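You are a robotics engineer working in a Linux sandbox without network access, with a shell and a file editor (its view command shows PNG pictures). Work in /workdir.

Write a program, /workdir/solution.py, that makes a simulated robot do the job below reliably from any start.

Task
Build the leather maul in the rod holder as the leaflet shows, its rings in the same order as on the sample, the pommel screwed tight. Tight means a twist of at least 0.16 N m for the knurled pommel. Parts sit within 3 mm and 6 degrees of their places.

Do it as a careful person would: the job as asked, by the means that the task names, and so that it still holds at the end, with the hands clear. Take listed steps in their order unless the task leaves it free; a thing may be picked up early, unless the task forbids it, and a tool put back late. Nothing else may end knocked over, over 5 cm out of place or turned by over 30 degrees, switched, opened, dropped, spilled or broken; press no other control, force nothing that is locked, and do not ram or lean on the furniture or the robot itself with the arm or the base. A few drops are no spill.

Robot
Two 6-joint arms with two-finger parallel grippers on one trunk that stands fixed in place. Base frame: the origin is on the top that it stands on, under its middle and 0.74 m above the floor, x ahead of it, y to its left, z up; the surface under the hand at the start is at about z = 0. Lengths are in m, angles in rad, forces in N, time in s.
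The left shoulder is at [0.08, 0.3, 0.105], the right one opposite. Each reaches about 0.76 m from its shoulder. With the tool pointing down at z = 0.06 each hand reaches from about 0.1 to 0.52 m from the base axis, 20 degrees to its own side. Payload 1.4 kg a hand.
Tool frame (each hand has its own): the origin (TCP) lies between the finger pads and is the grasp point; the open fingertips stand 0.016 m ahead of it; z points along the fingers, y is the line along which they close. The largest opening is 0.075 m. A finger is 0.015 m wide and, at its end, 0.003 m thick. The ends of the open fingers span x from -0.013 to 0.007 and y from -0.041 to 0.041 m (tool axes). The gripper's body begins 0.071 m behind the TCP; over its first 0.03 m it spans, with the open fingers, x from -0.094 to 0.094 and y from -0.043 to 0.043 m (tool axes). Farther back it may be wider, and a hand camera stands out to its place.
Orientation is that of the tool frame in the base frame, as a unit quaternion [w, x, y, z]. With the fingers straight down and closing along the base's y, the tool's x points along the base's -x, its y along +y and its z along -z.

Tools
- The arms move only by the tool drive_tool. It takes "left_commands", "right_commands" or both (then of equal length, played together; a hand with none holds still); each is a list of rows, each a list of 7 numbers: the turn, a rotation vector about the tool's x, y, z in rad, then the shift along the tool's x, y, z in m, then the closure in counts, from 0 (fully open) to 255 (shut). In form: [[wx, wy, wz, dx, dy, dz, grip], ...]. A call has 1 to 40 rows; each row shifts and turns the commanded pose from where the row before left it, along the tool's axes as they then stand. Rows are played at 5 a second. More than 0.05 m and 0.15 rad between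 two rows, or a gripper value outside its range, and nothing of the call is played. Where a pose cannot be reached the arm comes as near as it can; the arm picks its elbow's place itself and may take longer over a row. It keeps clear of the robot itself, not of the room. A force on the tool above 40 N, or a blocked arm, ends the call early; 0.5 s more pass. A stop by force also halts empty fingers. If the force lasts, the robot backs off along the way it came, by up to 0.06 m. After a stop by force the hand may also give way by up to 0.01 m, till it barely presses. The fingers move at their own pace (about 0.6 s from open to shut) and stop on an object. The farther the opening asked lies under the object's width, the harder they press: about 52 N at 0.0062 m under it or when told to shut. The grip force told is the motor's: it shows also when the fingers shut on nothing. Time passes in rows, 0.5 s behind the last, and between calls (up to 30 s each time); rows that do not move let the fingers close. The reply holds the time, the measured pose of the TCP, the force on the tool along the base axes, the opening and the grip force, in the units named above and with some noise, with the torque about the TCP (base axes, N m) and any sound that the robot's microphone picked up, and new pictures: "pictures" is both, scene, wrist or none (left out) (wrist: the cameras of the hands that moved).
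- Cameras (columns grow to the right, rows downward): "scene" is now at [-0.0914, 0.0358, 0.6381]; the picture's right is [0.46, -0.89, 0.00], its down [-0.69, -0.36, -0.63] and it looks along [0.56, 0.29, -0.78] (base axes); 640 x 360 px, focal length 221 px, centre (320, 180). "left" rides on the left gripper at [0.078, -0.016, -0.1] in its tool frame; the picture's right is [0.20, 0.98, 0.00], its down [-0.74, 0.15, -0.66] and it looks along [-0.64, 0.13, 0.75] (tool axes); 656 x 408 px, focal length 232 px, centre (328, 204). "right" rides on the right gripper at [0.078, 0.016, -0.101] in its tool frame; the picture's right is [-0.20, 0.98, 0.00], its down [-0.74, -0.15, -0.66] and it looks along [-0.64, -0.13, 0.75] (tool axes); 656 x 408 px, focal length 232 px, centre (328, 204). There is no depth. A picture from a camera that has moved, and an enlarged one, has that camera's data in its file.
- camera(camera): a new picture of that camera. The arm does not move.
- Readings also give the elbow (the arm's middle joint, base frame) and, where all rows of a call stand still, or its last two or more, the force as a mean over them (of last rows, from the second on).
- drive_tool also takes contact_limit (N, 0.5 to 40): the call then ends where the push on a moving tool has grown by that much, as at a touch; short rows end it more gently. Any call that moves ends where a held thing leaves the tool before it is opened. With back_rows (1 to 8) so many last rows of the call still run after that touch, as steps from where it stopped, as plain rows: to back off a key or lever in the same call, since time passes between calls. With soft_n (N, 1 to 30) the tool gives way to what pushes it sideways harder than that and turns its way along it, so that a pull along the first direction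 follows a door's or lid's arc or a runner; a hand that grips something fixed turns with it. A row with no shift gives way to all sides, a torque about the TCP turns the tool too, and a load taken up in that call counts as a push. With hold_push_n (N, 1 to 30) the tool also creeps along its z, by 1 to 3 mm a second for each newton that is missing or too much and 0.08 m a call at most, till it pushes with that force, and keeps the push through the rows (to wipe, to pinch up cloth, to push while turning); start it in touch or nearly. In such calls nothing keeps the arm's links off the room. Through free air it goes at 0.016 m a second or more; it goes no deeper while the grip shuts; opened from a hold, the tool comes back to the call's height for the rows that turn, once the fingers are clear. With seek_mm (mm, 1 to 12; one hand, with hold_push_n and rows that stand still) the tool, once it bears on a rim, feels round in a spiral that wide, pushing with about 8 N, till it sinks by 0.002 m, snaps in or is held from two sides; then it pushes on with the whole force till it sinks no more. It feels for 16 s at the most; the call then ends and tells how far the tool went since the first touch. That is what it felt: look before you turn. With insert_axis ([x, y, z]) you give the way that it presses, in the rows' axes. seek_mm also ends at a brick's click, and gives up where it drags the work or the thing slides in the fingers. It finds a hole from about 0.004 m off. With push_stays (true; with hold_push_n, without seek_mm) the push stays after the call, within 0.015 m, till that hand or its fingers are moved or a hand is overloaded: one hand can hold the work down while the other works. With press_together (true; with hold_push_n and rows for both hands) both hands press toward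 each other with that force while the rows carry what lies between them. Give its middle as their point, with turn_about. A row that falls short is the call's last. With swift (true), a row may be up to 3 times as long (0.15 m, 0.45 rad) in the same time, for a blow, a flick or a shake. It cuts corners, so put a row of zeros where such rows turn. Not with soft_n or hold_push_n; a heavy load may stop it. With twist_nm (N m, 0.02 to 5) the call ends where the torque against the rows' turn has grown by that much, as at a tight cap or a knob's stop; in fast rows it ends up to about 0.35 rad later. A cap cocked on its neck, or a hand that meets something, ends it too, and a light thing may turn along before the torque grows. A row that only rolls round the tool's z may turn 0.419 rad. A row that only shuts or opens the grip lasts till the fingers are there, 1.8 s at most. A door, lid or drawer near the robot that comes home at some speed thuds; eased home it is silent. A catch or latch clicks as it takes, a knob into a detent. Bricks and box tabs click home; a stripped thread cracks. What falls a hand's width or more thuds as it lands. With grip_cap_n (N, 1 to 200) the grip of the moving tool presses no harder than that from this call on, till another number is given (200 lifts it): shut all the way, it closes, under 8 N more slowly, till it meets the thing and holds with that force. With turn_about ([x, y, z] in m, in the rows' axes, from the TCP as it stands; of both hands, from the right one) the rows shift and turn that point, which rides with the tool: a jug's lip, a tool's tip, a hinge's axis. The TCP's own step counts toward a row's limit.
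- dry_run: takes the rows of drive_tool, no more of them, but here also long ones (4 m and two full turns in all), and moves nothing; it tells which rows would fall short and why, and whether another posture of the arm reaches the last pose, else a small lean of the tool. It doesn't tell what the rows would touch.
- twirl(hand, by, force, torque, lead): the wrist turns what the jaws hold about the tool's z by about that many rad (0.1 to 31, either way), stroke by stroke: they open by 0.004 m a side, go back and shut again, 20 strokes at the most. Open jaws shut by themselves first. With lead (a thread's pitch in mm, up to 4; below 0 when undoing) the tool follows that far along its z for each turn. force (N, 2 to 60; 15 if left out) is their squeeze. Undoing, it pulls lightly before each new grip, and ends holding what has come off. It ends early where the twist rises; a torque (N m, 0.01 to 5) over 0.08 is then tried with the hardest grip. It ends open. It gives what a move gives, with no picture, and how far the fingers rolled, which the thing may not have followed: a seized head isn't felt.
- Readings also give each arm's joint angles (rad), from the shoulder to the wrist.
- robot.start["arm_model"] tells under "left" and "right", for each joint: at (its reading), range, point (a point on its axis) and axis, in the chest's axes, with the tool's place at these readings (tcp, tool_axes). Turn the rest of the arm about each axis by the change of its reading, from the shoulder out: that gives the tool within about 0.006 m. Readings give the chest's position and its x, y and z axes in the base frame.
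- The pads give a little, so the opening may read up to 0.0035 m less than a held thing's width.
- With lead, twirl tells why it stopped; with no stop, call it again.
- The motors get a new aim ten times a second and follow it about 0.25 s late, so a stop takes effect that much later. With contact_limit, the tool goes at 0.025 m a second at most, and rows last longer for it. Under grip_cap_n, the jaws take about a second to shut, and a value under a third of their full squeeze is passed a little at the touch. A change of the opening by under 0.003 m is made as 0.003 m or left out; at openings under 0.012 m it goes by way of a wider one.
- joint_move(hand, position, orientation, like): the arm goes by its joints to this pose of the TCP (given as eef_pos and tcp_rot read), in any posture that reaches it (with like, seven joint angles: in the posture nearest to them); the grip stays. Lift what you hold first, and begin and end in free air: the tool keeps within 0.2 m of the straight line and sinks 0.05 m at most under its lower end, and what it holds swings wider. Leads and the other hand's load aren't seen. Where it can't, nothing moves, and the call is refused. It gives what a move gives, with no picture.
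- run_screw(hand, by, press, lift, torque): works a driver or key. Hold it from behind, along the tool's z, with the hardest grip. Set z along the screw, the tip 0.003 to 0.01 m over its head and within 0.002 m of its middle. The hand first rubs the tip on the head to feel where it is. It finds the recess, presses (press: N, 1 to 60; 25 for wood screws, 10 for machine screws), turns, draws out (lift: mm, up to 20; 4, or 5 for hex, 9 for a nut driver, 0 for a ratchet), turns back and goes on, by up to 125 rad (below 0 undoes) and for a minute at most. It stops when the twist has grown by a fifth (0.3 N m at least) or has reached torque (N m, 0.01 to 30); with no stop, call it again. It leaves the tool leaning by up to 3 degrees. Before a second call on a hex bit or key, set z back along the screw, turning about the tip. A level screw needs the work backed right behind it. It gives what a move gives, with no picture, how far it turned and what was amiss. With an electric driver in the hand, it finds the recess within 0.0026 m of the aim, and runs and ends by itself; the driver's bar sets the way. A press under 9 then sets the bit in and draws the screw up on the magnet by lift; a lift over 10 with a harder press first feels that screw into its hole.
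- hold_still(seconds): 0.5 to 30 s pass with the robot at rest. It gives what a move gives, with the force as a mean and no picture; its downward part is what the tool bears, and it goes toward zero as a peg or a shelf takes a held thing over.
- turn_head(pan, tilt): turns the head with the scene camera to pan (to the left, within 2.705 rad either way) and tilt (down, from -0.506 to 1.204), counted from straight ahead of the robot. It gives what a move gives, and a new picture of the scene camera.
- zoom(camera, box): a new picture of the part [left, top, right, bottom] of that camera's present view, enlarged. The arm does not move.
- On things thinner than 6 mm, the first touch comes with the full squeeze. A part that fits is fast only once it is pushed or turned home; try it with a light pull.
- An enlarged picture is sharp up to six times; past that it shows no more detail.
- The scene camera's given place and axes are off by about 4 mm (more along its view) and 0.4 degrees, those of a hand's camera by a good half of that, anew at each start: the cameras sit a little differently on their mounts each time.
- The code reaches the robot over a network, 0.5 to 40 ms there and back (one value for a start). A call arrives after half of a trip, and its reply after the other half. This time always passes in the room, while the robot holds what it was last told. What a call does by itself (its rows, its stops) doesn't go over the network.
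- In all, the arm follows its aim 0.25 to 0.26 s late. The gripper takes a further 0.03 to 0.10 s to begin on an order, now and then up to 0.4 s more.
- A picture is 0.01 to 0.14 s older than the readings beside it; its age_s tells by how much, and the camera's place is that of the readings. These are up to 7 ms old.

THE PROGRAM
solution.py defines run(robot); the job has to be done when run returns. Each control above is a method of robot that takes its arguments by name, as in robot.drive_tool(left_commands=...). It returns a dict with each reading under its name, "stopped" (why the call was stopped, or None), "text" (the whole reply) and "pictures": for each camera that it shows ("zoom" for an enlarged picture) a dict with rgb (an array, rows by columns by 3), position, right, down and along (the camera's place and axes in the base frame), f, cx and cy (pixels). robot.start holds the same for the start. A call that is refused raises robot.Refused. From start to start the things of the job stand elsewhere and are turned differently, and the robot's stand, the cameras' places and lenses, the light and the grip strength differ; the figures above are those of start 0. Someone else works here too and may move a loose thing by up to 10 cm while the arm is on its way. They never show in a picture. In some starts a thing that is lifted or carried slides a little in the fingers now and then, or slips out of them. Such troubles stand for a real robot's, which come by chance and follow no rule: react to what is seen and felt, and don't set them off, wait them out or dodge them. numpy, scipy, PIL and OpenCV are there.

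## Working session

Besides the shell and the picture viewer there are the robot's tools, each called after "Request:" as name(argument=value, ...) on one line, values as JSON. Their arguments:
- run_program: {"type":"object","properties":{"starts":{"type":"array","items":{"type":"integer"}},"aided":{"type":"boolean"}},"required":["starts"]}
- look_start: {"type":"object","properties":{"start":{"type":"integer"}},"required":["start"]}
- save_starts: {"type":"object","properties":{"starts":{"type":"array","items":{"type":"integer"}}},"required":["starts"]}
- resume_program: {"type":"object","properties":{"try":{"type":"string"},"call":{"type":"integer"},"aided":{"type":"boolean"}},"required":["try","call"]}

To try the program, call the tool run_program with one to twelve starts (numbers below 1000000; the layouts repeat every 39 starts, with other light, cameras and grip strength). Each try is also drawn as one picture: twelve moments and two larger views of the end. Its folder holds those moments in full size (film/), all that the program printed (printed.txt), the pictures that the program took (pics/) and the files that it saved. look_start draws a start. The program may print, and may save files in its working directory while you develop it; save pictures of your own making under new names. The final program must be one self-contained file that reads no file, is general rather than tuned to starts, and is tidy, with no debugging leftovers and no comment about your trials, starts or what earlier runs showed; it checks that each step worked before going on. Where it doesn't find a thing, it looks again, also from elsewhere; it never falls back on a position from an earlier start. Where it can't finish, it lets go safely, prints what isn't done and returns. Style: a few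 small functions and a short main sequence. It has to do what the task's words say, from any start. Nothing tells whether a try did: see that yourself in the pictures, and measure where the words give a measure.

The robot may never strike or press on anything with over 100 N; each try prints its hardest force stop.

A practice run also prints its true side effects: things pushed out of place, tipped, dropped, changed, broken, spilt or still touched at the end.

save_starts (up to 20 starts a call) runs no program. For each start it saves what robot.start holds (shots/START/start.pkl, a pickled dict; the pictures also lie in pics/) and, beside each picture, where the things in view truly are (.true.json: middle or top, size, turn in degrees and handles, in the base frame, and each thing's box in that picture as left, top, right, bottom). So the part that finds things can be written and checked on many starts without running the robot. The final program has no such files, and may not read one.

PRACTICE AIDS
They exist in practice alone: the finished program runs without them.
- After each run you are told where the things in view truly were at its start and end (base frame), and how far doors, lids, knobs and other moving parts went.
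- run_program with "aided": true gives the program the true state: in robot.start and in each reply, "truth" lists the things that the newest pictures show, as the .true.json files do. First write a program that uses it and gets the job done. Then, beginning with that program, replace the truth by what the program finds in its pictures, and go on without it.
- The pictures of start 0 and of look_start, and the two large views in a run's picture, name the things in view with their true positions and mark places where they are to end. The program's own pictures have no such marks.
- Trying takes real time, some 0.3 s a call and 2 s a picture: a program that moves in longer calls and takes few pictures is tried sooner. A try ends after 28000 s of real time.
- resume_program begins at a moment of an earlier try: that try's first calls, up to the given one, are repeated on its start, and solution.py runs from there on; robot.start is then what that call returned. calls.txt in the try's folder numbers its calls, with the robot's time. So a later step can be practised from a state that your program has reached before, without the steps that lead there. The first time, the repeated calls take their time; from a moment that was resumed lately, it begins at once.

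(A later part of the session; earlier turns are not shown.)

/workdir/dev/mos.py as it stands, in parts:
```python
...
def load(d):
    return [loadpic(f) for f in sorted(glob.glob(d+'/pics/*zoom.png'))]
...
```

```bash
cd /workdir; cat src/10_geometry.py src/20_outline.py src/30_arm.py
```

```text
"""Builds the leather maul: rod, discs, collar, rings in the sample's order, washer, pommel."""
import heapq
import itertools
from dataclasses import dataclass, field

import cv2
import numpy as np
from scipy import ndimage
from scipy.spatial.transform import Rotation

UP = np.array([0., 0., 1.])
FLAT = np.array([1., 1., 0.])
DEG = np.pi / 180
MM = 1e-3


class Trouble(Exception):
    """A step did not work."""


# ---------------------------------------------------------------- geometry

def norm(v):
    return np.linalg.norm(v, axis=-1)


def unit(v):
    return v / np.maximum(norm(v), 1e-12)[..., None]


def turn(vector):
    return Rotation.from_rotvec(vector).as_matrix()


def turn_vector(matrix):
    return Rotation.from_matrix(matrix).as_rotvec()


def angle(a, b):
    return np.arctan2(norm(np.cross(a, b)), a @ b)


def align(a, b):
    """The smallest turn that takes direction a to direction b."""
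    return turn(unit(np.cross(a, b)) * angle(a, b))


def circle(angles):
    return np.stack([np.cos(angles), np.sin(angles), np.zeros_like(angles)], -1)


def pointing(heading, lean):
    """Tool axes with level jaws and the fingers leaning from straight down toward a heading."""
    return turn(UP * heading) @ turn([0, np.pi - lean, 0])


@dataclass
class Pose:
    p: np.ndarray
    R: np.ndarray = field(default_factory=lambda: np.eye(3))

    def __matmul__(self, other):
        if isinstance(other, Pose):
            return Pose(self @ other.p, self.R @ other.R)
        return self.p + np.asarray(other) @ self.R.T

    def __add__(self, shift):
        return Pose(self.p + shift, self.R)

    @property
    def inverse(self):
        return Pose(-self.p @ self.R, self.R.T)

    @property
    def axis(self):
        return self.R[:, 2]

    def turned(self, R, about):
        return Pose(about + R @ (self.p - about), R @ self.R)


# ---------------------------------------------------------------- shapes and their outlines in a picture

@dataclass
class Solid:
    """A convex body round the z axis: (radius, height) pairs in mm, from the bottom up."""
    profile: list
    sides: int = 0
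    bore: float = 0.

    def __post_init__(self):
        self.r, self.z = np.array(self.profile, float).T * MM

    def hides(self, points, eye):
        """Which points lie behind it, all in its own frame."""
        ray = eye - points
        behind = np.zeros(len(points), bool)
        inner = np.cos(np.pi / self.sides) if self.sides else 1
        for r, low, high in zip((self.r[1:] + self.r[:-1]) / 2 * inner, self.z, self.z[1:]):
            enter, leave = np.clip(np.sort([(z - points[:, 2]) / ray[:, 2] for z in (low, high)], 0), 1e-3, 1)
            nearest = np.clip(-(points * ray * FLAT).sum(1) / norm(ray * FLAT) ** 2, enter, leave)
            behind |= (enter < leave) & (norm((points + nearest[:, None] * ray) * FLAT) < r - .1 * MM)
        return behind

    def rim(self, count):
        """Points round a rim of radius one, and the outward directions there."""
        out = circle((np.arange(count) + .5) * 2 * np.pi / count)
        if not self.sides:
            return out, out
        face = circle((np.arange(count) * self.sides // count + .5) * 2 * np.pi / self.sides)
        return out * np.cos(np.pi / self.sides) / (out * face).sum(1)[:, None], face

    def edges(self, eye, count=60):
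        """Points on the edges that can be seen from the eye, and the edges' directions."""
        normals = np.vstack([[0, -1], unit(np.c_[np.diff(self.z), -np.diff(self.r)]), [0, 1]])
        rim, out = self.rim(count)
        along, found = np.cross(UP, out), []
        for k, (r, z) in enumerate(zip(self.r, self.z)):
            points = r * rim + z * UP
            below, above = (((eye - points) * (n[0] * out + n[1] * UP)).sum(1) > 0 for n in normals[k:k + 2])
            seen = below | above if normals[k] @ normals[k + 1] < .91 else below ^ above
            found.append((points[seen], along[seen]))
        for z, facing in ((self.z[0], eye[2] < self.z[0]), (self.z[-1], eye[2] > self.z[-1])):
            if self.bore and facing:
                found.append(((self.bore * MM * rim + z * UP)[::2], along[::2]))
        for k, n in enumerate(normals[1:-1]):
            for side in self.flanks(eye, k, n):
                ends = self.r[k:k + 2, None] * side + self.z[k:k + 2, None] * UP
                number = min(int(norm(ends[1] - ends[0]) / self.r.max() * count / 8), count)
                points = np.linspace(*ends, number + 2)[1:-1]
                found.append((points, np.tile(unit(ends[1] - ends[0]), (number, 1))))
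        return [np.vstack(column) for column in zip(*found)]

    def flanks(self, eye, k, normal):
        """Directions from the axis to the upright edges of the k-th band."""
        if self.sides:
            corners = np.arange(self.sides) * 2 * np.pi / self.sides
            front = circle(corners + np.pi / self.sides) @ eye > self.r[k] * np.cos(np.pi / self.sides)
            return circle(corners[front | np.roll(front, 1)])
        cosine = (self.r[k] - normal[1] * (eye[2] - self.z[k]) / normal[0]) / norm(eye * FLAT)
        return circle(np.arctan2(eye[1], eye[0]) + np.arccos(cosine) * np.array([-1, 1])) if abs(cosine) < 1 else []


def annulus(radius, height, bevel, bore):
    return [Solid([(radius - bevel, 0), (radius, bevel), (radius, height - bevel), (radius - bevel, height)], bore=bore)]


class Picture:
    def __init__(self, data):
        self.rgb, self.f, self.centre = data["rgb"], data["f"], np.array([data["cx"], data["cy"]])
        self.pose = Pose(np.array(data["position"]), np.array([data["right"], data["down"], data["along"]]).T)
        self.size = np.array(self.rgb.shape[1::-1])
        self.lab = cv2.cvtColor(self.rgb.astype("f4") / 255, cv2.COLOR_RGB2Lab)

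    def project(self, points):
        local = self.pose.inverse @ points
        return self.centre + self.f * local[..., :2] / np.maximum(local[..., 2:], MM)

    def ray(self, pixel):
        return unit(self.pose.R @ np.r_[pixel - self.centre, self.f])

    def shows(self, pixels, border=3):
        return ((pixels > border) & (pixels < self.size - border)).all(-1)


def sample(image, pixels):
    flat = (pixels.reshape(-1, 2) - .5).astype("f4")
    rows = np.vstack([flat, np.zeros((-len(flat) % 512, 2), "f4")]).reshape(-1, 512, 2)
    values = cv2.remap(image, rows, None, cv2.INTER_LINEAR, borderMode=cv2.BORDER_REPLICATE)
    return values.reshape(rows.size // 2, -1)[:len(flat)].reshape(pixels.shape[:-1] + image.shape[2:])


def hidden(points, eye, shape, pose):
    return np.any([solid.hides(pose.inverse @ points, pose.inverse @ eye) for solid in shape], 0)


def outline(picture, shape, pose, covers):
    """A shape's visible edge points in its own frame, and the edges' directions in the picture."""
    eye, found = pose.inverse @ picture.pose.p, []
    for solid in shape:
        points, along = solid.edges(eye)
        free = ~np.any([other.hides(points, eye) & (other is not solid) for other in shape], 0)
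        found.append((points[free], along[free]))
    points, along = (np.vstack(column) for column in zip(*found))
    pixels = picture.project(pose @ points)
    keep = picture.shows(pixels)
    for cover in covers:
        keep &= ~hidden(pose @ points, picture.pose.p, *cover)
    return points[keep], unit(picture.project(pose @ (points + .1 * MM * along)) - pixels)[keep]


def nearest_edges(image, pixels, along, reach):
    """How far across each outline point the nearest clear edge lies, and how clear it is."""
    steps = np.arange(-reach - 1.5, reach + 1.6, .5)
    lines = pixels[:, None] + steps[:, None] * (along[:, ::-1] * [1, -1])[:, None]
    values = sum(sample(image, lines + k * along[:, None]) for k in (-2, 0, 2)) / 3
    slope = norm(values[:, 4:] - values[:, :-4])
    left, middle, right = slope[:, :-2], slope[:, 1:-1], slope[:, 2:]
    peaks = middle * ((middle >= left) & (middle > right))
    best = np.arange(len(pixels)), (peaks * np.exp(-.5 * (steps[3:-3] / reach) ** 2)).argmax(1)
    shift = .25 * (left - right)[best] / np.minimum((left + right - 2 * middle)[best], -1e-6)
    return steps[3:-3][best[1]] + np.clip(shift, -.5, .5), peaks[best] ** 2 / (peaks[best] ** 2 + 9)


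def fit(picture, shape, guess, shift, tilt=0., spin=0., covers=()):
    """The pose near the guess at which the shape's outline meets the picture's edges, and the share that does."""
    spread = np.diag([*np.broadcast_to(shift, 3), tilt, tilt, spin])
    spread[3:, 3:] = guess.R @ spread[3:, 3:]
    spread = spread[:, spread.any(0)].T
    count, random = len(spread), np.random.default_rng(0)

    def pose(x):
        return Pose(guess.p + (x @ spread)[:3], turn((x @ spread)[3:]) @ guess.R)

    def pixels(points, xs):
        moves = xs @ spread
        return picture.project(guess.p + moves[:, None, :3] + points @ guess.R.T @ turn(-moves[:, 3:]))

    x, scatter = np.zeros(count), np.eye(count)
    for tries in (1200, 800, 400, 300, 300, 300):
        points, along = outline(picture, shape, pose(x), covers)
        if len(points) < 12:
            return guess, 0.
        xs = np.vstack([x, random.multivariate_normal(x, scatter, tries)])
        at, across = pixels(points, xs), along[:, ::-1] * [1, -1]
        blur = float(np.clip(np.median((at * across).sum(2).std(0)) / 8, 1, 5))
        image = cv2.GaussianBlur(picture.lab, (0, 0), blur)
        slope = norm(sample(image, at + blur * across) - sample(image, at - blur * across))
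        best = xs[np.argsort(.004 * (xs ** 2).sum(1) - (slope / (slope + 5)).mean(1))[:20]]
        x, scatter = best[0], 1.2 * np.cov(best.T) + 1e-6 * np.eye(count)
    image = cv2.GaussianBlur(picture.lab, (0, 0), 1)
    for reach in (6, 4, 3, 2, 2):
        points, along = outline(picture, shape, pose(x), covers)
        if len(points) < 12:
            return guess, 0.
        at = pixels(points, x[None])[0]
        offset, clear = nearest_edges(image, at, along, reach)
        jacobian = ((pixels(points, x + np.eye(count) * 1e-3) - at) * along[:, ::-1] * [1, -1]).sum(2) / 1e-3
        step = np.zeros(count)
        for _ in range(6):
            miss = offset - step @ jacobian
            weighted = jacobian * clear / (1 + (3 * miss / reach) ** 2)
            step = np.linalg.solve(weighted @ jacobian.T + np.eye(count), weighted @ offset - x)
        x = x + step
    return pose(x), float((clear / (1 + (miss / 1.2) ** 4)).mean())


# ---------------------------------------------------------------- the arms

JOINTS = [0, 1, 3, 4, 5, 6]
SQUARE = np.array([0, 0, 90, 90, 90, 0]) * DEG
PARKED = np.array([0, -50, 115, 3, 90, 0]) * DEG
FRICTION = np.array([1.1, 1.2, 1.3, 2., 1.4, 1.3]) * DEG
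STIFFNESS = np.array([80., 80., 80., 10., 10., 10.])
WIDEST = 75 * MM


class Arm:
    """Kinematics of one arm, its readings, and the pose that it was last told."""

    def __init__(self, robot, hand):
        self.robot, self.hand = robot, hand
        model, chest = robot.start["arm_model"][hand], robot.start["chest position"]
        self.zero, self.range, self.axes = (np.array(model[key])[JOINTS] for key in ("at", "range", "axis"))
        self.pivots = np.array(model["point"])[JOINTS] + chest
        self.tool = Pose(np.add(model["tcp"], chest), Rotation.from_matrix(np.transpose(model["tool_axes"])).as_matrix())
        self.pivots, self.axes, self.tool, self.zero = *self.joints(SQUARE), self.forward(SQUARE), SQUARE
        self.read(robot.start)
        self.told, self.opening, self.held = self.pose, WIDEST, None
        self.view = Picture(robot.start["pictures"][hand])
        self.mount = self.pose.inverse @ self.view.pose
        self.bear(0)

    def links(self, q):
        """Turn and shift of each link from the square posture, for one posture or many."""
        R, t, turns, shifts = np.eye(3), np.zeros(3), [], []
        for pivot, axis, change in zip(self.pivots, unit(self.axes), (q - self.zero).T):
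            step = turn(change[..., None] * axis)
            R, t = R @ step, t + (R @ (pivot - step @ pivot)[..., None])[..., 0]
            turns.append(R)
            shifts.append(t)
        return np.array(turns), np.array(shifts)

    def joints(self, q):
        R, t = self.links(q)
        return np.einsum("kij,kj->ki", R, self.pivots) + t, np.einsum("kij,kj->ki", R, self.axes)

    def forward(self, q):
        R, t = self.links(q)
        return Pose(t[-1], R[-1]) @ self.tool

    def jacobian(self, point):
        pivots, axes = self.joints(self.q)
        return np.c_[np.cross(axes, point - pivots), axes].T

    def solve(self, pose, spare=2 * DEG):
        """The posture for a pose of the tool, or None."""
        base, shoulder, elbow, bend = self.pivots[:4]
        centre = np.r_[self.pivots[5, :2], self.pivots[4, 2]]
        motion = pose @ self.tool.inverse
        wrist = motion @ centre - base
        heading = np.arctan2(wrist[1], wrist[0])
        pitch, side, roll = Rotation.from_matrix(turn(-UP * heading) @ motion.R).as_euler("YXZ")
        reach = base + wrist @ turn(UP * heading) - turn([0, pitch, 0]) @ (centre - bend) - shoulder
        upper, fore, reach = (v[0] + 1j * v[2] for v in (elbow - shoulder, bend - elbow, reach))
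        cosine = (abs(reach) ** 2 - abs(upper) ** 2 - abs(fore) ** 2) / (2 * abs(upper * fore))
        if abs(cosine) > .98 or norm(wrist * FLAT) < .05:
            return None
        fold = np.angle(fore / upper) + np.arccos(cosine)
        swing = np.angle((upper + fore * np.exp(-1j * fold)) / reach)
        signs = np.sign(self.axes[range(6), [2, 1, 1, 1, 0, 2]])
        q = SQUARE + signs * [heading, swing, fold, pitch - swing - fold, side, roll]
        return q if (q > self.range[:, 0] + spare).all() and (q < self.range[:, 1] - spare).all() else None

    def bearing(self, point):
        return np.arctan2(*(point - self.pivots[0])[1::-1])

    def read(self, reply):
        w, x, y, z = reply[self.hand + "_tcp_rot"]
        self.pose = Pose(np.array(reply[self.hand + "_eef_pos"]), Rotation.from_quat([x, y, z, w]).as_matrix())
        self.q = np.array(reply[self.hand + "_joint angles"])[JOINTS]
        self.width, self.reply = reply[self.hand + "_gripper_width"], reply

    def bear(self, weight):
        """Sets how far a command has to lead each joint, either way, before it moves under this load."""
        sag = self.jacobian(self.pose.p)[2] * weight / STIFFNESS
        self.lead = np.array([sag - FRICTION, sag + FRICTION])

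    def drive(self, poses, **options):
        """Plays one row to each pose; tells why it was stopped, if it was."""
        rows = []
        for pose in poses:
            step, self.told = self.told.inverse @ pose, pose
            rows.append([*map(float, np.r_[turn_vector(step.R), step.p]), round(255 * (1 - self.opening / WIDEST))])
        for first in range(0, len(rows), 40):
            self.read(self.robot.drive_tool(**{self.hand + "_commands": rows[first:first + 40]}, **options))
            if self.reply["stopped"]:
                return self.reply["stopped"]
        return None

    def line(self, goal, step=.04):
        """Poses on the straight way to a goal."""
        start, spin = self.told, turn_vector(goal.R @ self.told.R.T)
        count = int(max(norm(goal.p - start.p) / step, norm(spin) / .13)) + 1
        return [Pose(start.p + s * (goal.p - start.p), turn(s * spin) @ start.R) for s in np.arange(1, count + 1) / count]

    def look(self, point, zoom):
        """An enlarged picture of a point from the hand's camera."""
        self.view.pose = self.pose @ self.mount
        return enlarge(self.robot, self.hand, self.view, self.view.project(point), zoom)


def enlarge(robot, camera, view, pixel, zoom):
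    half = view.size / zoom / 2
    middle = np.clip(pixel, half, view.size - half)
    return Picture(robot.zoom(camera=camera, box=np.r_[middle - half, middle + half].tolist())["pictures"]["zoom"])
```

```bash
cd /workdir; cat dev/lib0.py; echo ------; cat dev/e8.py; echo ------; cat dev/e10.py; echo -----; cat dev/e6.py
```

```text
np.set_printoptions(precision=4,suppress=True,linewidth=160)
class Arm:
    def __init__(s,robot,hand):
        s.robot=robot;s.hand=hand;s.kin=Kin(globals().get('START0',robot.start),hand);s.grip=0
        s.read(robot.start); s.cp,s.cR=s.p.copy(),s.R.copy()
    def read(s,r):
        h=s.hand;s.last=r
        s.p=np.array(r[h+'_eef_pos']);s.R=qmat(r[h+'_tcp_rot']);s.q=np.array(r[h+'_joint angles'])[s.kin.idx]
        s.F=np.array(r[h+'_ft_force']);s.w=r[h+'_gripper_width']
    def rows(s,p,R,step=0.04,n=None):
        dr=logm(s.cR.T@R)
        n=n or max(1,int(np.ceil(max(np.linalg.norm(p-s.cp)/step,np.linalg.norm(dr)/0.13))))
        rows=[];M=s.cR
        for i in range(n):
            rows.append([*(dr/n),*(M.T@(p-s.cp)/n),s.grip]); M=M@rotv(dr/n)
        s.cp,s.cR=np.array(p,float),R
        return [[float(v) for v in r] for r in rows]
    def go(s,p,R=None,step=0.04,n=None,still=0,say=True,**kw):
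        R=s.cR if R is None else R
        rows=s.rows(np.array(p,float),R,step,n)+[[0,0,0,0,0,0,s.grip]]*still
        r=s.robot.drive_tool(**{s.hand+'_commands':rows},**kw); s.read(r)
        if say: print(s.hand,'t',r['time'],'cmd',s.cp,'err mm',np.round((s.p-s.cp)*1e3,1),'deg',np.round(np.degrees(logm(s.R@s.cR.T)),1),'F',s.F,'w',s.w,r['stopped'])
        return r
def proj(pic,P):
    d=np.asarray(P)-pic['position']; z=d@pic['along']
    return np.stack([pic['cx']+pic['f']*(d@pic['right'])/z,pic['cy']+pic['f']*(d@pic['down'])/z],-1)
def zoom_at(robot,cam,pic,P,k):
    u,v=proj(pic,P);h,w=pic['rgb'].shape[:2]
    u=np.clip(u,w/k/2,w-w/k/2);v=np.clip(v,h/k/2,h-h/k/2)
    return robot.zoom(camera=cam,box=[float(u-w/k/2),float(v-h/k/2),float(u+w/k/2),float(v+h/k/2)])['pictures']['zoom']
import pickle
class Log:
    def __init__(s,robot): s.r=robot;s.start=robot.start;s.Refused=robot.Refused;s.log=[('start',{},s.strip(robot.start))]
    def strip(s,r):
        o=dict(r);o['pictures']={c:{k:v for k,v in p.items() if k!='rgb'} for c,p in r.get('pictures',{}).items()};return o
    def __getattr__(s,n):
        def f(**kw):
            r=getattr(s.r,n)(**kw);s.log.append((n,kw,s.strip(r)));return r
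        return f
    def save(s): pickle.dump(s.log,open('log.pkl','wb'))
def notes(r): return [l for l in r["text"].split("\n") if not l.startswith(("left_","right_","chest","head","time","left joints","right joints"))]
def jrows(a,q1,q0=None):
    if q0 is None: q0=a.kin.ik(a.cp,a.cR,a.q)[0]
    n=2
    while True:
        P=[a.kin.fk(q0+(q1-q0)*i/n)[:2] for i in range(n+1)]
        if all(np.linalg.norm(p[0]-o[0])<0.045 and np.linalg.norm(logm(p[1].T@o[1]))<0.14 for p,o in zip(P,P[1:])): break
        n+=1
    return sum([a.rows(p,R,n=1) for p,R in P[1:]],[])
def play(a,rows,**kw):
    for i in range(0,len(rows),40):
        r=a.robot.drive_tool(**{a.hand+'_commands':rows[i:i+40]},**kw);a.read(r)
        if r['stopped'] or notes(r): print('   !',r['stopped'],notes(r))
    return r
def jgo(a,p,R,**kw):
    q,e=a.kin.ik(np.array(p,float),R,np.array([a.q[0],0.2,1.5,0.8,1.57,0]),0.02)
    if e>1e-3: print('IK fail',p,e)
    return play(a,jrows(a,q),**kw)
d2r=np.radians
def radial(a,p,pitch,dy=0): return tool(np.arctan2(p[1]-a.kin.pt[0][1],p[0]-0.06)+d2r(dy),d2r(pitch))
def rise(a):
    x,y=a.p[:2]
    w=[([x,y,0.15],5,1),([x,y,0.215],21,3),([x,y,0.30],42,4)]
    return play(a,sum([a.rows(np.array(p),tool(0,d2r(t)),n=n) for p,t,n in w],[]))
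PARK=np.array([0,-0.9,1.3,1.0,1.57,0])
def still(a,n=1): return [[0,0,0,0,0,0,a.grip]]*n
def qrow(a,q): return a.rows(*a.kin.fk(q)[:2],n=1)
BAND=d2r([.55,.9,1.1,1.7,.7,.7])
def reach(a,p,R,tries=3,tol=.002):
    """joint-wise: overshoot by the friction band, then relax"""
    qt=a.kin.ik(np.array(p,float),R,a.q)[0]
    for i in range(tries):
        e=qt-a.q
        if np.linalg.norm(a.p-p)<tol and np.abs(e).max()<.015: break
        play(a,jrows(a,qt+np.sign(e)*BAND*(np.abs(e)>BAND*.25))+still(a,1)+qrow(a,qt))
    return (a.p-p)*1e3
def grip(a,g,**kw):
    a.grip=g;return play(a,still(a,1),**kw)
def shot(robot,cam,P=None,k=1):
    pic=robot.camera(camera=cam)['pictures'][cam]
    return pic if P is None else zoom_at(robot,cam,pic,P,k)
def thing(T,n): return [t for t in T if t['name']==n]
ROD=[(.0138,0,.010,6),(.026,.010,.015,0),(.005,.015,.228,0)]
HOLDER=[(.0849,-.032,-.014,4),(.034,-.014,0,0),(-.0143,-.01,0,6)]
def nudge(a,p,R,tol,point=np.zeros(3),tries=12,say=False):
    """tol: x,y,z,rx,ry,rz; point in the tool frame"""
    if not hasattr(a,'hi'): a.hi=d2r([1.1,1.2,1.3,2.,1.4,1.3]);a.lo=-a.hi
    w=1/np.array(tol)
    for i in range(tries):
        t,M,P,A=a.kin.fk(a.q);x=a.p+a.R@point
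        e=np.r_[p+R@point-x,logm(R@a.R.T)]*w
        if say: print('   nudge',i,np.round(e,1))
        if np.abs(e).max()<1: break
        J=np.vstack([np.cross(A,x-P).T,A.T])*w[:,None];size=(J**2).sum(0);best=(np.inf,None)
        for m in range(1,64):
            S=np.array([m>>j&1 for j in range(6)],bool);K=J[:,S];dq=np.zeros(6)
            dq[S]=np.linalg.solve(K.T@K+np.diag(size[S])*.03,K.T@e)
            c=((e-J@dq)**2).sum()+(size*(S*.002**2+.03*dq**2)).sum()
            if c<best[0]: best=c,dq
        dq=best[1];q0=a.q.copy();mid=(a.hi+a.lo)/2;thr=np.where(dq>0,a.hi,a.lo);half=(a.hi-a.lo)/2
        extra=np.sign(dq)*np.minimum(np.abs(dq)*.6,half*.5)
        push=np.where(dq!=0,thr+dq+extra,mid)
        big=np.abs(dq).max()>d2r(1.5)
        play(a,(jrows(a,q0+push) if big else qrow(a,q0+push))+qrow(a,q0+dq+mid))
        m=a.q-q0;stuck=np.abs(m)<.0008
        corr=np.where(stuck,np.sign(dq)*np.maximum(np.abs(dq),.004),.5*(dq-m))*(dq!=0)
        if say: print('      dq',np.round(np.degrees(dq),2),'got',np.round(np.degrees(m),2))
        a.hi=a.hi+corr*np.where(dq>0,1,.5*(np.abs(corr)>.008));a.lo=a.lo+corr*np.where(dq<0,1,.5*(np.abs(corr)>.008))
    return i,np.round(e,1)
def load(a,F):
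    t,M,P,A=a.kin.fk(a.q);c=np.cross(A,t-P)@np.array([0,0,F])/np.array([80,80,80,10,10,10])
    a.hi=d2r([1.1,1.2,1.3,2.,1.4,1.3])+c;a.lo=-d2r([1.1,1.2,1.3,2.,1.4,1.3])+c
def box_at(pic,P,k):
    u,v=proj(pic,P);h,w=pic['rgb'].shape[:2]
    u=np.clip(u,w/k/2,w-w/k/2);v=np.clip(v,h/k/2,h-h/k/2)
    return [float(u-w/k/2),float(v-h/k/2),float(u+w/k/2),float(v+h/k/2)]
def wrist(a,P,k):
    s=globals().get('START0',a.robot.start);c=dict(s['pictures'][a.hand]);M=a.R@qmat(s[a.hand+'_tcp_rot']).T
    c['position']=a.p+M@(c['position']-s[a.hand+'_eef_pos'])
    for n in('right','down','along'): c[n]=M@c[n]
    return a.robot.zoom(camera=a.hand,box=box_at(c,P,k))['pictures']['zoom']
N=[0]
def dbg(pic): return np.clip(pic['rgb'][:,:,::-1]*1.3,0,255).astype('u1')
def put(im): N[0]+=1;cv2.imwrite('dbg%02d.png'%N[0],im)
def q7(q): return [float(v) for v in (q[0],q[1],0,*q[2:])]
def jmove(a,p,R):
    q,e=a.kin.ik(np.array(p,float),R,np.array([a.q[0],0.2,1.5,0.8,1.57,0]),0.02)
    t=a.last['time']
    r=a.robot.joint_move(hand=a.hand,position=[float(v) for v in p],orientation=[float(v) for v in matq(R)],like=q7(q))
    a.read(r);a.cp,a.cR=np.array(p,float),R
    print('jmove %.1fs'%(r['time']-t),e,np.round((a.p-p)*1e3,1),np.round(np.degrees(q-a.q),2),notes(r),r['stopped'])
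    return r
TIP=[(.005,-.11,-.0185,0),(.0049,-.0185,-.002,0),(.0039,-.002,0,0)]
def annulus(r,h,c): return [(r,-h/2+c,h/2-c,0),(r-c,-h/2,h/2,0),(-.0055,-h/2,h/2,0)]
DISC=annulus(.028,.016,.001);RING=annulus(.0165,.0105,.001);COLLAR=annulus(.021,.009,.001);POMMEL=[(.017,-.009,.009,0),(.016,.009,.02,None)]
def turn_to(a,b):
    c=np.cross(a,b);s=np.linalg.norm(c);return rotv(c/max(s,1e-9)*np.arctan2(s,a@b))
def nudge(a,p,R,tol,point=np.zeros(3),tries=8,say=False):
    if not hasattr(a,'hi'): load(a,0)
    w=1/np.array(tol)
    for i in range(tries+1):
        t,M,P,A=a.kin.fk(a.q);x=a.p+a.R@point
        e=np.r_[p+R@point-x,logm(R@a.R.T)]*w
        if say: print('   nudge',i,np.round(e,1))
        if np.abs(e).max()<1 or i==tries: break
        J=np.vstack([np.cross(A,x-P).T,A.T])*w[:,None];size=(J**2).sum(0);best=(np.inf,None)
        damp=.03 if np.abs(e[3:]).max()<1 else .0005
        for m in range(1,64):
            S=np.array([m>>j&1 for j in range(6)],bool);K=J[:,S];dq=np.zeros(6)
            dq[S]=np.linalg.solve(K.T@K+np.diag(size[S])*damp,K.T@e)
            c=((e-J@dq)**2).sum()+damp*(size*(S*.01**2+dq**2)).sum()
            if c<best[0]: best=c,dq
        if best[1] is None or not best[1].any(): break
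        dq=best[1];q0=a.q.copy();mid=(a.hi+a.lo)/2;thr=np.where(dq>0,a.hi,a.lo);half=(a.hi-a.lo)/2
        extra=np.sign(dq)*np.minimum(np.abs(dq)*.6,half*.5)
        push=np.where(dq!=0,thr+dq+extra,mid)
        big=np.abs(dq).max()>d2r(1.5)
        play(a,(jrows(a,q0+push) if big else qrow(a,q0+push))+qrow(a,q0+dq+mid))
        m=a.q-q0;stuck=np.abs(m)<.0008
        corr=np.where(stuck,np.sign(dq)*np.maximum(np.minimum(np.abs(dq),.01),.004),np.clip(.5*(dq-m),-.006,.006))*(dq!=0)
        if say: print('      dq',np.round(np.degrees(dq),2),'got',np.round(np.degrees(m),2))
        a.hi=a.hi+corr*np.where(dq>0,1,0);a.lo=a.lo+corr*np.where(dq<0,1,0)
    return i,np.round(e,1)
def pick(a,d,solid,h,pitch=33):
    Rd=radial(a,d,pitch);grasp=np.array([.002,0,.010]);load(a,0)
    jmove(a,a.p*[1,1,0]+[0,0,.31],a.R) if a.p[2]<.29 else None
    jmove(a,d*[1,1,0]+[0,0,.30],radial(a,d,45))
    jmove(a,d+[0,0,.045]-Rd@grasp,Rd)
    pic=wrist(a,d,2.5);im=dbg(pic);p,R,q=fit(pic,solid,d,np.eye(3),spread(.007,.06),draw=im);put(im)
    print('part',p,np.degrees(logm(R)),q)
    up=R[:,2];Rd=turn_to(UP,up)@Rd if abs(up[2])>.99 else Rd
    g=p-up*h/2+up*.0195;g=g+(Rd@-grasp-up*(up@Rd@-grasp))
    a.go(g+up*.008,Rd,say=False);print(nudge(a,g,Rd,[.0015,.0015,.001,.03,.03,.05],grasp,tries=5))
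    grip(a,255,grip_cap_n=25);print('width',a.w)
    hp,hR=a.R.T@(p-a.p),a.R.T@R
    a.go(a.cp+[0,0,.06],say=False)
    pic=wrist(a,a.p+a.R@hp,3.5);im=dbg(pic);p,R,q=fit(pic,solid,a.p+a.R@hp,a.R@hR,spread(.002,.05),draw=im);put(im)
    print('hand',hp*1e3,a.R.T@(p-a.p)*1e3,a.R.T@R[:,2],q)
    jmove(a,d*[1,1,0]+[0,0,.30],radial(a,d,45))
    return a.R.T@(p-a.p)*0+HP(a,pic,p,R)[0],HP(a,pic,p,R)[1]
def HP(a,pic,p,R): return pic['R'].T@(p-pic['p']),pic['R'].T@R
_wrist=wrist
def wrist(a,P,k):
    pic=_wrist(a,P,k);pic['p'],pic['R']=a.p.copy(),a.R.copy();return pic
------
def thread(a,tip,tR,solid,h,hp,hR,offs):
    Rp=radial(a,tip,33)
    def goal(dz,off=(0,0)):
        R=turn_to(Rp@hR[:,2],tR[:,2])@Rp;f=unit(Rp[:,2]*[1,1,0])
        return tip+tR[:,2]*(dz+h/2)+f*off[0]+np.cross(UP,f)*off[1]-R@hp,R
    def look(s,k=3.5):
        nonlocal tip,tR,hp,hR
        pic=wrist(a,a.p+a.R@hp-[0,0,.018],k);im=dbg(pic)
        p,R,q=fit(pic,solid,a.p+a.R@hp,a.R@hR,spread(.0005,.01),draw=im);hp,hR=HP(a,pic,p,R)
        tip,tR,q2=fit(pic,TIP,tip,tR,spread(s,s*8),covers=[(solid,p,R)],draw=im);put(im)
        f=unit(Rp[:,2]*[1,1,0]);B=np.array([f,np.cross(UP,f),UP])
        d=tR.T@(p-R[:,2]*h/2-tip);print('rel fwd,left,up',np.round(B@d*1e3,2),'tilt',np.round(np.degrees(B@np.cross(tR[:,2],R[:,2])),1),'q %.2f %.2f'%(q,q2),'tip',np.round(tip*1e3,1),np.round(tR[:,2],3))
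    p,R=goal(.035);jmove(a,p,R);look(.006,2.5);load(a,.5)
    print(nudge(a,*goal(.018),[.002,.002,.003,.02,.02,.05],hp,say=1));look(.002)
    for off in offs:
        print('--- offset',off)
        for i in range(2):
            print(nudge(a,*goal(.003,off),[.0004,.0004,.001,.03,.03,.1],hp));look(.001)
        print(nudge(a,*goal(-.004,off),[.0004,.0004,.001,.05,.05,.1],hp,tries=1,say=1));look(.001)
        z=a.p[2];r=a.go(a.cp-[0,0,.025],n=5,contact_limit=8);print('sank',z-a.p[2],thing(r['truth'],'maul rod'))
        if z-a.p[2]>.012: break
        jmove(a,*goal(.012));load(a,.5)
    look(.002)
    r=a.go(a.cp-[0,0,.07],n=10,contact_limit=10);print('sank',z-a.p[2],thing(r['truth'],'maul rod'));wrist(a,a.p,1.5)
    r=grip(a,0);print(r['text'][-300:]);wrist(a,a.p-[0,0,.1],1.5)
    a.go(a.p*0+a.cp+[0,0,.31-a.p[2]],radial(a,tip,40))
    print(thing(a.last['truth'],'maul rod'),[t['centre'] for t in thing(a.last['truth'],'rawhide disc')])
def run(robot):
    robot=Log(robot)
    L,R=Arm(robot,'left'),Arm(robot,'right')
    H=np.array([.31,.157,0]);tip=H+[0,0,.249]
    L.go(L.p-L.R[:,2]*.05+[0,0,.02]);L.go(L.cp+[0,0,.19])
    for d,offs in(([.329,.347,.017],[(0,0)]),([.254,.302,.017],[(0,.002),(0,.0013),(0,0)]),([.118,.422,.008],[(.002,0),(.0013,0),(0,0)])):
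        hp,hR=pick(L,np.array(d),DISC,.016)
        thread(L,tip,np.eye(3),DISC,.016,hp,hR,offs)
    robot.save()
------
def run(robot):
    robot=Log(robot)
    a,B=Arm(robot,'left'),Arm(robot,'right')
    tip=np.array([.31,.157,.249]);tR=np.eye(3);h=.018;solid=POMMEL
    d=np.array([.136,.109,.009]);Rd=radial(a,d,36,35);jmove(a,a.p,a.R);load(a,0)
    pic=wrist(a,d,4);im=dbg(pic);p,R,q=fit(pic,solid,d,np.eye(3),spread(.005,.04),draw=im);put(im);print(p,q)
    grasp=np.array([-.002,0,.006]);Rd=turn_to(UP,R[:,2])@Rd;g=p+[0,0,.004]-Rd@grasp
    print(nudge(a,g,Rd,[.0015,.0015,.001,.03,.03,.05],grasp,tries=5))
    for i in range(3):
        pic=wrist(a,p,4);im=dbg(pic);p,R,q=fit(pic,solid,p,R,spread(.003,.03),draw=im);put(im);hp,hR=HP(a,pic,p,R);print('in hand',hp*1e3,hR[:,2],q,a.w)
        if i==0: grip(a,255,grip_cap_n=25)
        if i==1: a.go(a.cp+[0,0,.06],say=False);p,R=a.p+a.R@hp,a.R@hR
    jmove(a,np.array([.2,.1,.32]),radial(a,d,40,35))
    Rp=radial(a,tip,36,25)
    def goal(dz,psi=0):
        R=rotv(tR[:,2]*psi)@turn_to(Rp@hR[:,2],tR[:,2])@Rp
        return tip+tR[:,2]*(dz+h/2)-R@hp,R
    def look(s,k=3.5):
        nonlocal tip,tR,hp,hR
        pic=wrist(a,a.p+a.R@hp-[0,0,.018],k);im=dbg(pic)
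        p,R,q=fit(pic,solid,a.p+a.R@hp,a.R@hR,spread(.002,.03),draw=im);hp,hR=HP(a,pic,p,R)
        tip,tR,q2=fit(pic,TIP,tip,tR,spread(s,s*8),covers=[(solid,p,R)],draw=im);put(im)
        f=unit(a.R[:,2]*[1,1,0]);B=np.array([f,np.cross(UP,f),UP])
        d=tR.T@(p-R[:,2]*h/2-tip);print('rel fwd,left,up',np.round(B@d*1e3,2),'tilt',np.round(np.degrees(B@np.cross(tR[:,2],R[:,2])),1),'q %.2f %.2f'%(q,q2),'tip',np.round(tip*1e3,1),np.round(tR[:,2],3),hp*1e3)
    jmove(a,*goal(.035));look(.006,2.5);load(a,1.5)
    print(nudge(a,*goal(.015),[.002,.002,.003,.02,.02,.05],hp));look(.002)
    for i in range(2):
        print(nudge(a,*goal(.003),[.0004,.0004,.001,.03,.03,.1],hp));look(.001)
    print(nudge(a,*goal(-.004),[.0004,.0004,.001,.05,.05,.1],hp,tries=1,say=1));look(.001)
    r=a.go(a.cp-[0,0,.008],n=2);look(.001)
    for s in range(8):
        c=a.cp+a.cR@hp;R0=a.cR;rows=[]
        for k in range(1,13):
            R=rotv(tR[:,2]*-d2r(5*k))@R0;rows+=a.rows(c-R@hp,R,n=1)
        r=play(a,rows);print(s,'turned',a.F,r['left_torque'],thing(r['truth'],'maul rod'),[t for t in r['truth'] if 'pomm' in t['name']]);look(.004)
        z=(a.p+a.R@hp-tip)@tR[:,2]-h/2
        grip(a,0);wrist(a,tip,3.5)
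        c=a.cp+a.cR@hp;R0=a.cR;rows=[]
        for k in range(1,13):
            R=rotv(tR[:,2]*d2r(5*k))@R0;rows+=a.rows(c-R@hp,R,n=1)
        play(a,rows);load(a,0)
        if s==0: t0=np.array([.31,.159,.248])
        tip=t0;print(nudge(a,*goal(z),[.002,.002,.002,.03,.03,.1],hp));look(.004);print(nudge(a,*goal(z),[.002,.002,.002,.03,.03,.1],hp));t0=tip
        grip(a,255);a.go(a.cp-[0,0,.006],say=False)
    robot.save()
-----
def rod_in(robot,L,H,rod):
    g=rod*[1,1,0]+[0,0,.072];Rg=radial(L,g,60,-15);h=Rg[:,2]*[1,1,0];h/=np.linalg.norm(h)
    jgo(L,g-h*.06+[0,0,.1],Rg);jgo(L,g-h*.06,Rg)
    L.go(g,Rg);print(nudge(L,g,Rg,[.002,.002,.002,.02,.02,.03]))
    r=grip(L,255);print(L.w,L.F)
    L.go(L.cp+[0,0,.09]);load(L,2.5)
    pic=wrist(L,L.p-[0,0,.05],2.2);best=(0,)
    for yaw in(0,15,30,45):
        im=dbg(pic);p,R,q=fit(pic,ROD,L.p-[0,0,.072],rotv([0,0,d2r(yaw)]),spread(.005,.06,.1),draw=im)
        print(yaw,p,np.degrees(logm(R)),q)
        if q>best[0]: best=q,p,R,im
    put(best[3]);hp,hR=L.R.T@(best[1]-L.p),L.R.T@best[2]
    p=H+[0,0,.1];Rp=radial(L,p,60,14)
    jgo(L,p+[0,0,.03],Rp);load(L,2.5)
    Hp,HR=H.copy(),np.eye(3)
    def goal(dz):
        Rr=min((HR@rotv([0,0,k*np.pi/3]) for k in range(6)),key=lambda M:np.linalg.norm(logm(M@(L.R@hR).T)))
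        R=Rr@hR.T;return Hp+HR[:,2]*dz-R@hp,R
    for i,(dz,tol) in enumerate([(.015,.002),(.005,.0006),(.003,.0004),(.003,.0004)]):
        print('nudge',nudge(L,*goal(dz),[tol,tol,.0015,.02,.02,.02],hp,say=i==1))
        pic=wrist(L,L.p-[0,0,.06],2.);im=dbg(pic)
        p,R,q=fit(pic,ROD,L.p+L.R@hp,L.R@hR,spread(.0005,.01,.01),draw=im);hp,hR=L.R.T@(p-L.p),L.R.T@R
        Hp,HR,q2=fit(pic,HOLDER,Hp,HR,spread(.006,.05,.05) if i==0 else spread(.002,.01,.01),covers=[(ROD,p,R)],draw=im);put(im)
        print('rel',HR.T@(p-Hp)*1e3,np.degrees(logm(HR.T@R)),q,q2,'H',Hp*1e3,np.degrees(logm(HR)),thing(L.last['truth'],'maul rod')[0]['centre'])
    return hp,hR,Hp,HR
def run(robot):
    robot=Log(robot)
    L,R=Arm(robot,'left'),Arm(robot,'right')
    T=robot.start['truth'];H=np.array(thing(T,'rod holder')[0]['centre']);H[2]=.032
    rod=np.array(thing(T,'maul rod')[0]['centre'])
    rise(L);rise(R)
    hp,hR,Hp,HR=rod_in(robot,L,H,rod)
    def rel(): return HR.T@(L.p+L.R@hp-Hp)*1e3
    r=play(L,still(L,3),hold_push_n=5,seek_mm=3,insert_axis=[float(v) for v in -hR[:,2]]);print(rel(),L.F,r['time'],thing(r['truth'],'maul rod'))
    wrist(L,L.p-[0,0,.06],2.)
    r=grip(L,0);print(thing(r['truth'],'maul rod'));wrist(L,L.p-[0,0,.06],2.)
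    robot.save()
```

```bash
cd /workdir; cat dev/u2.py dev/mos.py dev/s1.py dev/emb.py dev/kin.py; ls runs; ls runs/*start139* runs/*start139*/film; cat runs/*start139*/printed.txt; cat runs/*start139*/calls.txt | head -30
```

```text
import sys,json,glob,pickle,os
sys.path.insert(0,'/workdir/dev')
for f in sorted(glob.glob('/workdir/src/[0-8]*.py')): exec(compile(open(f).read(),f,'exec'))
np.set_printoptions(precision=2,suppress=True,linewidth=170)
def loadpic(f):
    p=json.load(open(f[:-4]+'.json'));p['rgb']=cv2.imread(f)[:,:,::-1].copy();o=Picture(p);o.file=f;return o
def onplane(pic,uv,z):
    d=pic.ray(np.array(uv,float));return pic.pose.p+d*(z-pic.pose.p[2])/d[2]
def canvas(pic,g=1.3): return np.clip(pic.rgb[:,:,::-1]*g,0,255).astype('u1').copy()
def draw(im,pic,shape,pose,covers=()):
    P,t=outline(pic,shape,pose,covers)
    if len(P)==0: return im
    at=pic.project(pose@P);off,cl=nearest_edges(cv2.GaussianBlur(pic.lab,(0,0),1),at,t,2)
    for u,o,c in zip(at,off,cl): cv2.circle(im,tuple(int(v) for v in u),1,(0,255,0) if c>.3 and abs(o)<1.2 else (0,0,255),-1)
    return im
def grid(ims,cols,scale=1,out='/tmp/m.png'):
    h=max(i.shape[0] for i in ims);w=max(i.shape[1] for i in ims)
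    M=np.zeros((h*((len(ims)+cols-1)//cols),w*cols,3),'u1')
    for k,i in enumerate(ims): M[k//cols*h:k//cols*h+i.shape[0],k%cols*w:k%cols*w+i.shape[1]]=i
    cv2.imwrite(out,cv2.resize(M,None,fx=scale,fy=scale,interpolation=cv2.INTER_AREA if scale<1 else cv2.INTER_CUBIC))
from u2 import *
def load(d):
    return [loadpic(f) for f in sorted(glob.glob(d+'/pics/*zoom.png'))]
def mosaic(P,z=.012,res=.001):
    xs=np.arange(.78,-.06,-res);ys=np.arange(.8,-.7,-res)
    G=np.stack([*np.meshgrid(xs,ys,indexing='ij'),np.full((len(xs),len(ys)),z)],-1)
    out=np.zeros(G.shape,'u1');best=np.zeros(G.shape[:2])
    for p in P:
        uv=p.project(G);m=np.minimum(uv,p.size-uv).min(-1);k=m>best
        out[k]=sample(p.rgb,uv[k]);best[k]=m[k]
    return out
if __name__=='__main__':
    ims=[]
    for d in sys.argv[1:]:
        ims.append(np.clip(mosaic(load(d))[:,:,::-1]*1.2,0,255).astype('u1'))
    grid(ims,1,.8)
import pickle
def run(robot):
    arms=[Arm(robot,h) for h in('left','right')]
    T=list(robot.start['truth'])
    for a in arms:
        P=[]
        for z,t in((.15,5),(.215,21),(.30,42)):
            s=a.told;P+=a.line(Pose(np.r_[a.pose.p[:2],z],pointing(0,t*DEG)));a.told=P[-1]
        q0=a.solve(a.told);a.told=a.pose
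        P+=[a.forward(q0+(PARKED-q0)*s) for s in np.arange(1,15)/14]
        r=a.drive(P)
        if r: print(r)
    r=robot.turn_head(pan=0.,tilt=1.0);view=Picture(r['pictures']['scene']);T+=r['truth']
    for x in(.15,.46):
        for y in(.52,.175,-.175,-.52):
            P=np.array([x,y,0]);k=(view.pose.inverse@P)[2]*1050/view.f
            half=view.size/k/2;m=np.clip(view.project(P),half,view.size-half)
            T+=robot.zoom(camera='scene',box=np.r_[m-half,m+half].tolist())['truth']
    H=np.array([t['centre'] for t in T if t['name']=='rod holder'][0]);enlarge(robot,'scene',view,view.project(H+[.29,.29,.14]),1100/view.f)
    pickle.dump((T,[a.q for a in arms]),open('truth.pkl','wb'))
import pickle,sys,numpy as np
s=pickle.load(open(f'/workdir/shots/{sys.argv[1]}/start.pkl','rb'))
o={k:s[k] for k in s if k not in('text','pictures')}
o['pictures']={c:{k:(np.asarray(v).tolist()) for k,v in p.items() if k!='rgb'} for c,p in s['pictures'].items()}
print('START0=',o)
print("""for _p in START0['pictures'].values():
    for _k in('position','right','down','along'): _p[_k]=np.array(_p[_k])
    _p['rgb']=np.zeros((408,656,3),'u1')""")
import numpy as np
from scipy.spatial.transform import Rotation as Rot
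def rotv(v): return Rot.from_rotvec(v).as_matrix()
def logm(R): return Rot.from_matrix(R).as_rotvec()
def qmat(q): return Rot.from_quat([q[1],q[2],q[3],q[0]]).as_matrix()
def matq(R):
    x,y,z,w=Rot.from_matrix(R).as_quat(); return [w,x,y,z]
DOWN=np.diag([-1.,1,-1])
def tool(yaw,pitch,roll=0.):
    """pitch: lean of the fingers from straight down toward heading yaw"""
    return rotv([0,0,yaw])@rotv([0,-pitch,0])@DOWN@rotv([0,0,roll])
class Kin:
    def __init__(s,start,hand):
        m=start['arm_model'][hand]; s.idx=[0,1,3,4,5,6]
        c=np.array(start['chest position'])
        s.at=np.array(m['at'])[s.idx]; s.rng=np.array(m['range'])[s.idx]
        s.pt=np.array(m['point'])[s.idx]+c; s.ax=np.array(m['axis'])[s.idx]
        s.ax/=np.linalg.norm(s.ax,axis=1)[:,None]
        s.tcp=np.array(m['tcp'])+c; s.R=Rot.from_matrix(np.array(m['tool_axes']).T).as_matrix()
    def fk(s,q):
        R=np.eye(3); t=np.zeros(3); P=[];A=[]
        for p,a,d in zip(s.pt,s.ax,q-s.at):
            P.append(R@p+t);A.append(R@a)
            r=rotv(a*d); t=t+R@(p-r@p); R=R@r
        return R@s.tcp+t,R@s.R,np.array(P),np.array(A)
    def ik(s,p,R,q,margin=0.0):
        q=np.array(q,float)
        for i in range(60):
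            t,M,P,A=s.fk(q)
            e=np.r_[p-t,0.3*logm(R@M.T)]
            if np.linalg.norm(e)<1e-4: break
            J=np.vstack([np.cross(A,t-P).T,0.3*A.T])
            d=np.linalg.solve(J.T@J+1e-4*np.eye(6),J.T@e)
            q=np.clip(q+d*min(1,0.5/np.abs(d).max()),s.rng[:,0]+margin,s.rng[:,1]-margin)
        return q,np.linalg.norm(e)
002_start1
004_start1
005_start22
006_start30
006_start31
007_start30
007_start31
008_start3
009_start4
009_start43
010_start4
011_start4
012_start4
013_start4
014_start4
015_start4
016_start4
017_start4
018_start28
018_start3
019_start117
019_start118
019_start119
019_start121
019_start122
019_start123
019_start124
019_start125
019_start126
019_start127
019_start128
019_start129
020_start130
020_start131
020_start132
020_start133
020_start134
020_start135
020_start136
020_start137
020_start138
020_start139
020_start140
020_start141
021_start142
021_start143
021_start144
021_start146
021_start147
021_start148
021_start149
021_start150
021_start151
021_start152
021_start153
021_start154
022_start155
runs/020_start139:
calls.txt
film
film.png
pics
printed.txt
solution.py
truth.pkl

runs/020_start139/film:
00_0s.png
01_0s.png
02_6s.png
03_6s.png
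04_6s.png
05_6s.png
06_7s.png
07_7s.png
08_7s.png
09_7s.png
10_8s.png
11_8s.png
stopped in row 5 (right hand): the arm was blocked; the commanded pose is now the measured one
1 4.9 s drive_tool
2 6.3 s drive_tool
3 7.4 s turn_head
4 7.4 s zoom
5 7.4 s zoom
6 7.4 s zoom
7 7.5 s zoom
8 7.5 s zoom
9 7.5 s zoom
10 7.5 s zoom
11 7.5 s zoom
12 7.5 s zoom
```

```bash
cd /workdir; python3 - <<'E'
import cv2,glob,numpy as np
fs=sorted(glob.glob('runs/020_start139/film/*.png'))
ims=[cv2.imread(f) for f in (fs[0],fs[2])]
print([i.shape for i in ims])
p=cv2.imread('shots/22/pics/000_right.png') if glob.glob('shots/22/pics/000_right.png') else None
print(glob.glob('shots/22/pics/*'))
cv2.imwrite('/tmp/m.png',np.hstack(ims))
E
python3 - <<'E'
import pickle
s=pickle.load(open('/workdir/shots/22/start.pkl','rb'))
for k in s:
    if k not in('pictures','arm_model','text','truth'): print(k,s[k])
E
```

```text
[(400, 640, 3), (400, 640, 3)]
['shots/22/pics/000_scene.png', 'shots/22/pics/000_left.json', 'shots/22/pics/000_left.png', 'shots/22/pics/000_scene.json', 'shots/22/pics/000_scene.true.json', 'shots/22/pics/000_right.true.json', 'shots/22/pics/000_right.png', 'shots/22/pics/000_left.true.json', 'shots/22/pics/000_right.json']
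stopped None
time 0.0
left_eef_pos [0.3889, 0.2205, 0.1246]
left_tcp_rot [-0.004, 0.003, 1.0, -0.004]
left_ft_force [-0.2, 0.2, -0.3]
left_torque [0.03, -0.01, -0.03]
left_gripper_width 0.0751
left_finger_force 0.0
left_joint angles [0.206, 0.436, 0.0, 1.295, 1.417, 1.56, 0.199]
left_elbow [0.1891, 0.2731, 0.3441]
right_eef_pos [0.3981, -0.2933, 0.1169]
right_tcp_rot [-0.005, 0.005, 1.0, 0.008]
right_ft_force [0.0, 0.3, -0.8]
right_torque [0.04, 0.02, -0.02]
right_gripper_width 0.0751
right_finger_force 0.1
right_joint angles [0.009, 0.442, 0.0, 1.318, 1.393, 1.555, 0.019]
right_elbow [0.193, -0.299, 0.3439]
chest position [0.0001, -0.0001, 0.1049]
chest axes [[1.0, 0.0, 0.0], [0.0, 1.0, 0.0], [0.0, 0.0, 1.0]]
head pan, tilt [-0.007, 1.018]
```

View /tmp/m.png

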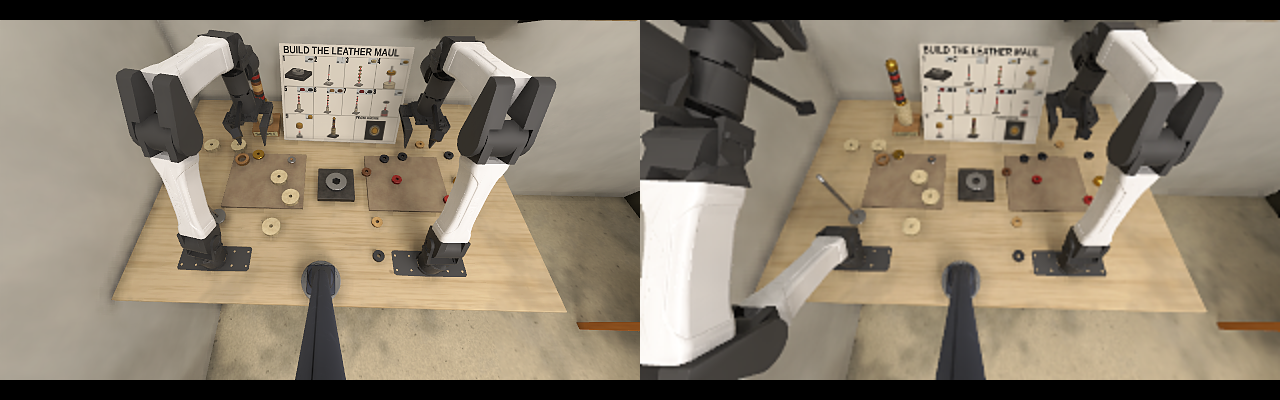

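```bash
cd /workdir; cat > dev/s2.py <<'E'
def run(robot):
    for pan,tilt in((0.,0.35),(-.8,.35),(.8,.35)):
        robot.turn_head(pan=pan,tilt=tilt)
E
cat src/[0-8]*.py dev/s2.py > solution.py
```

```text
(no output)
```

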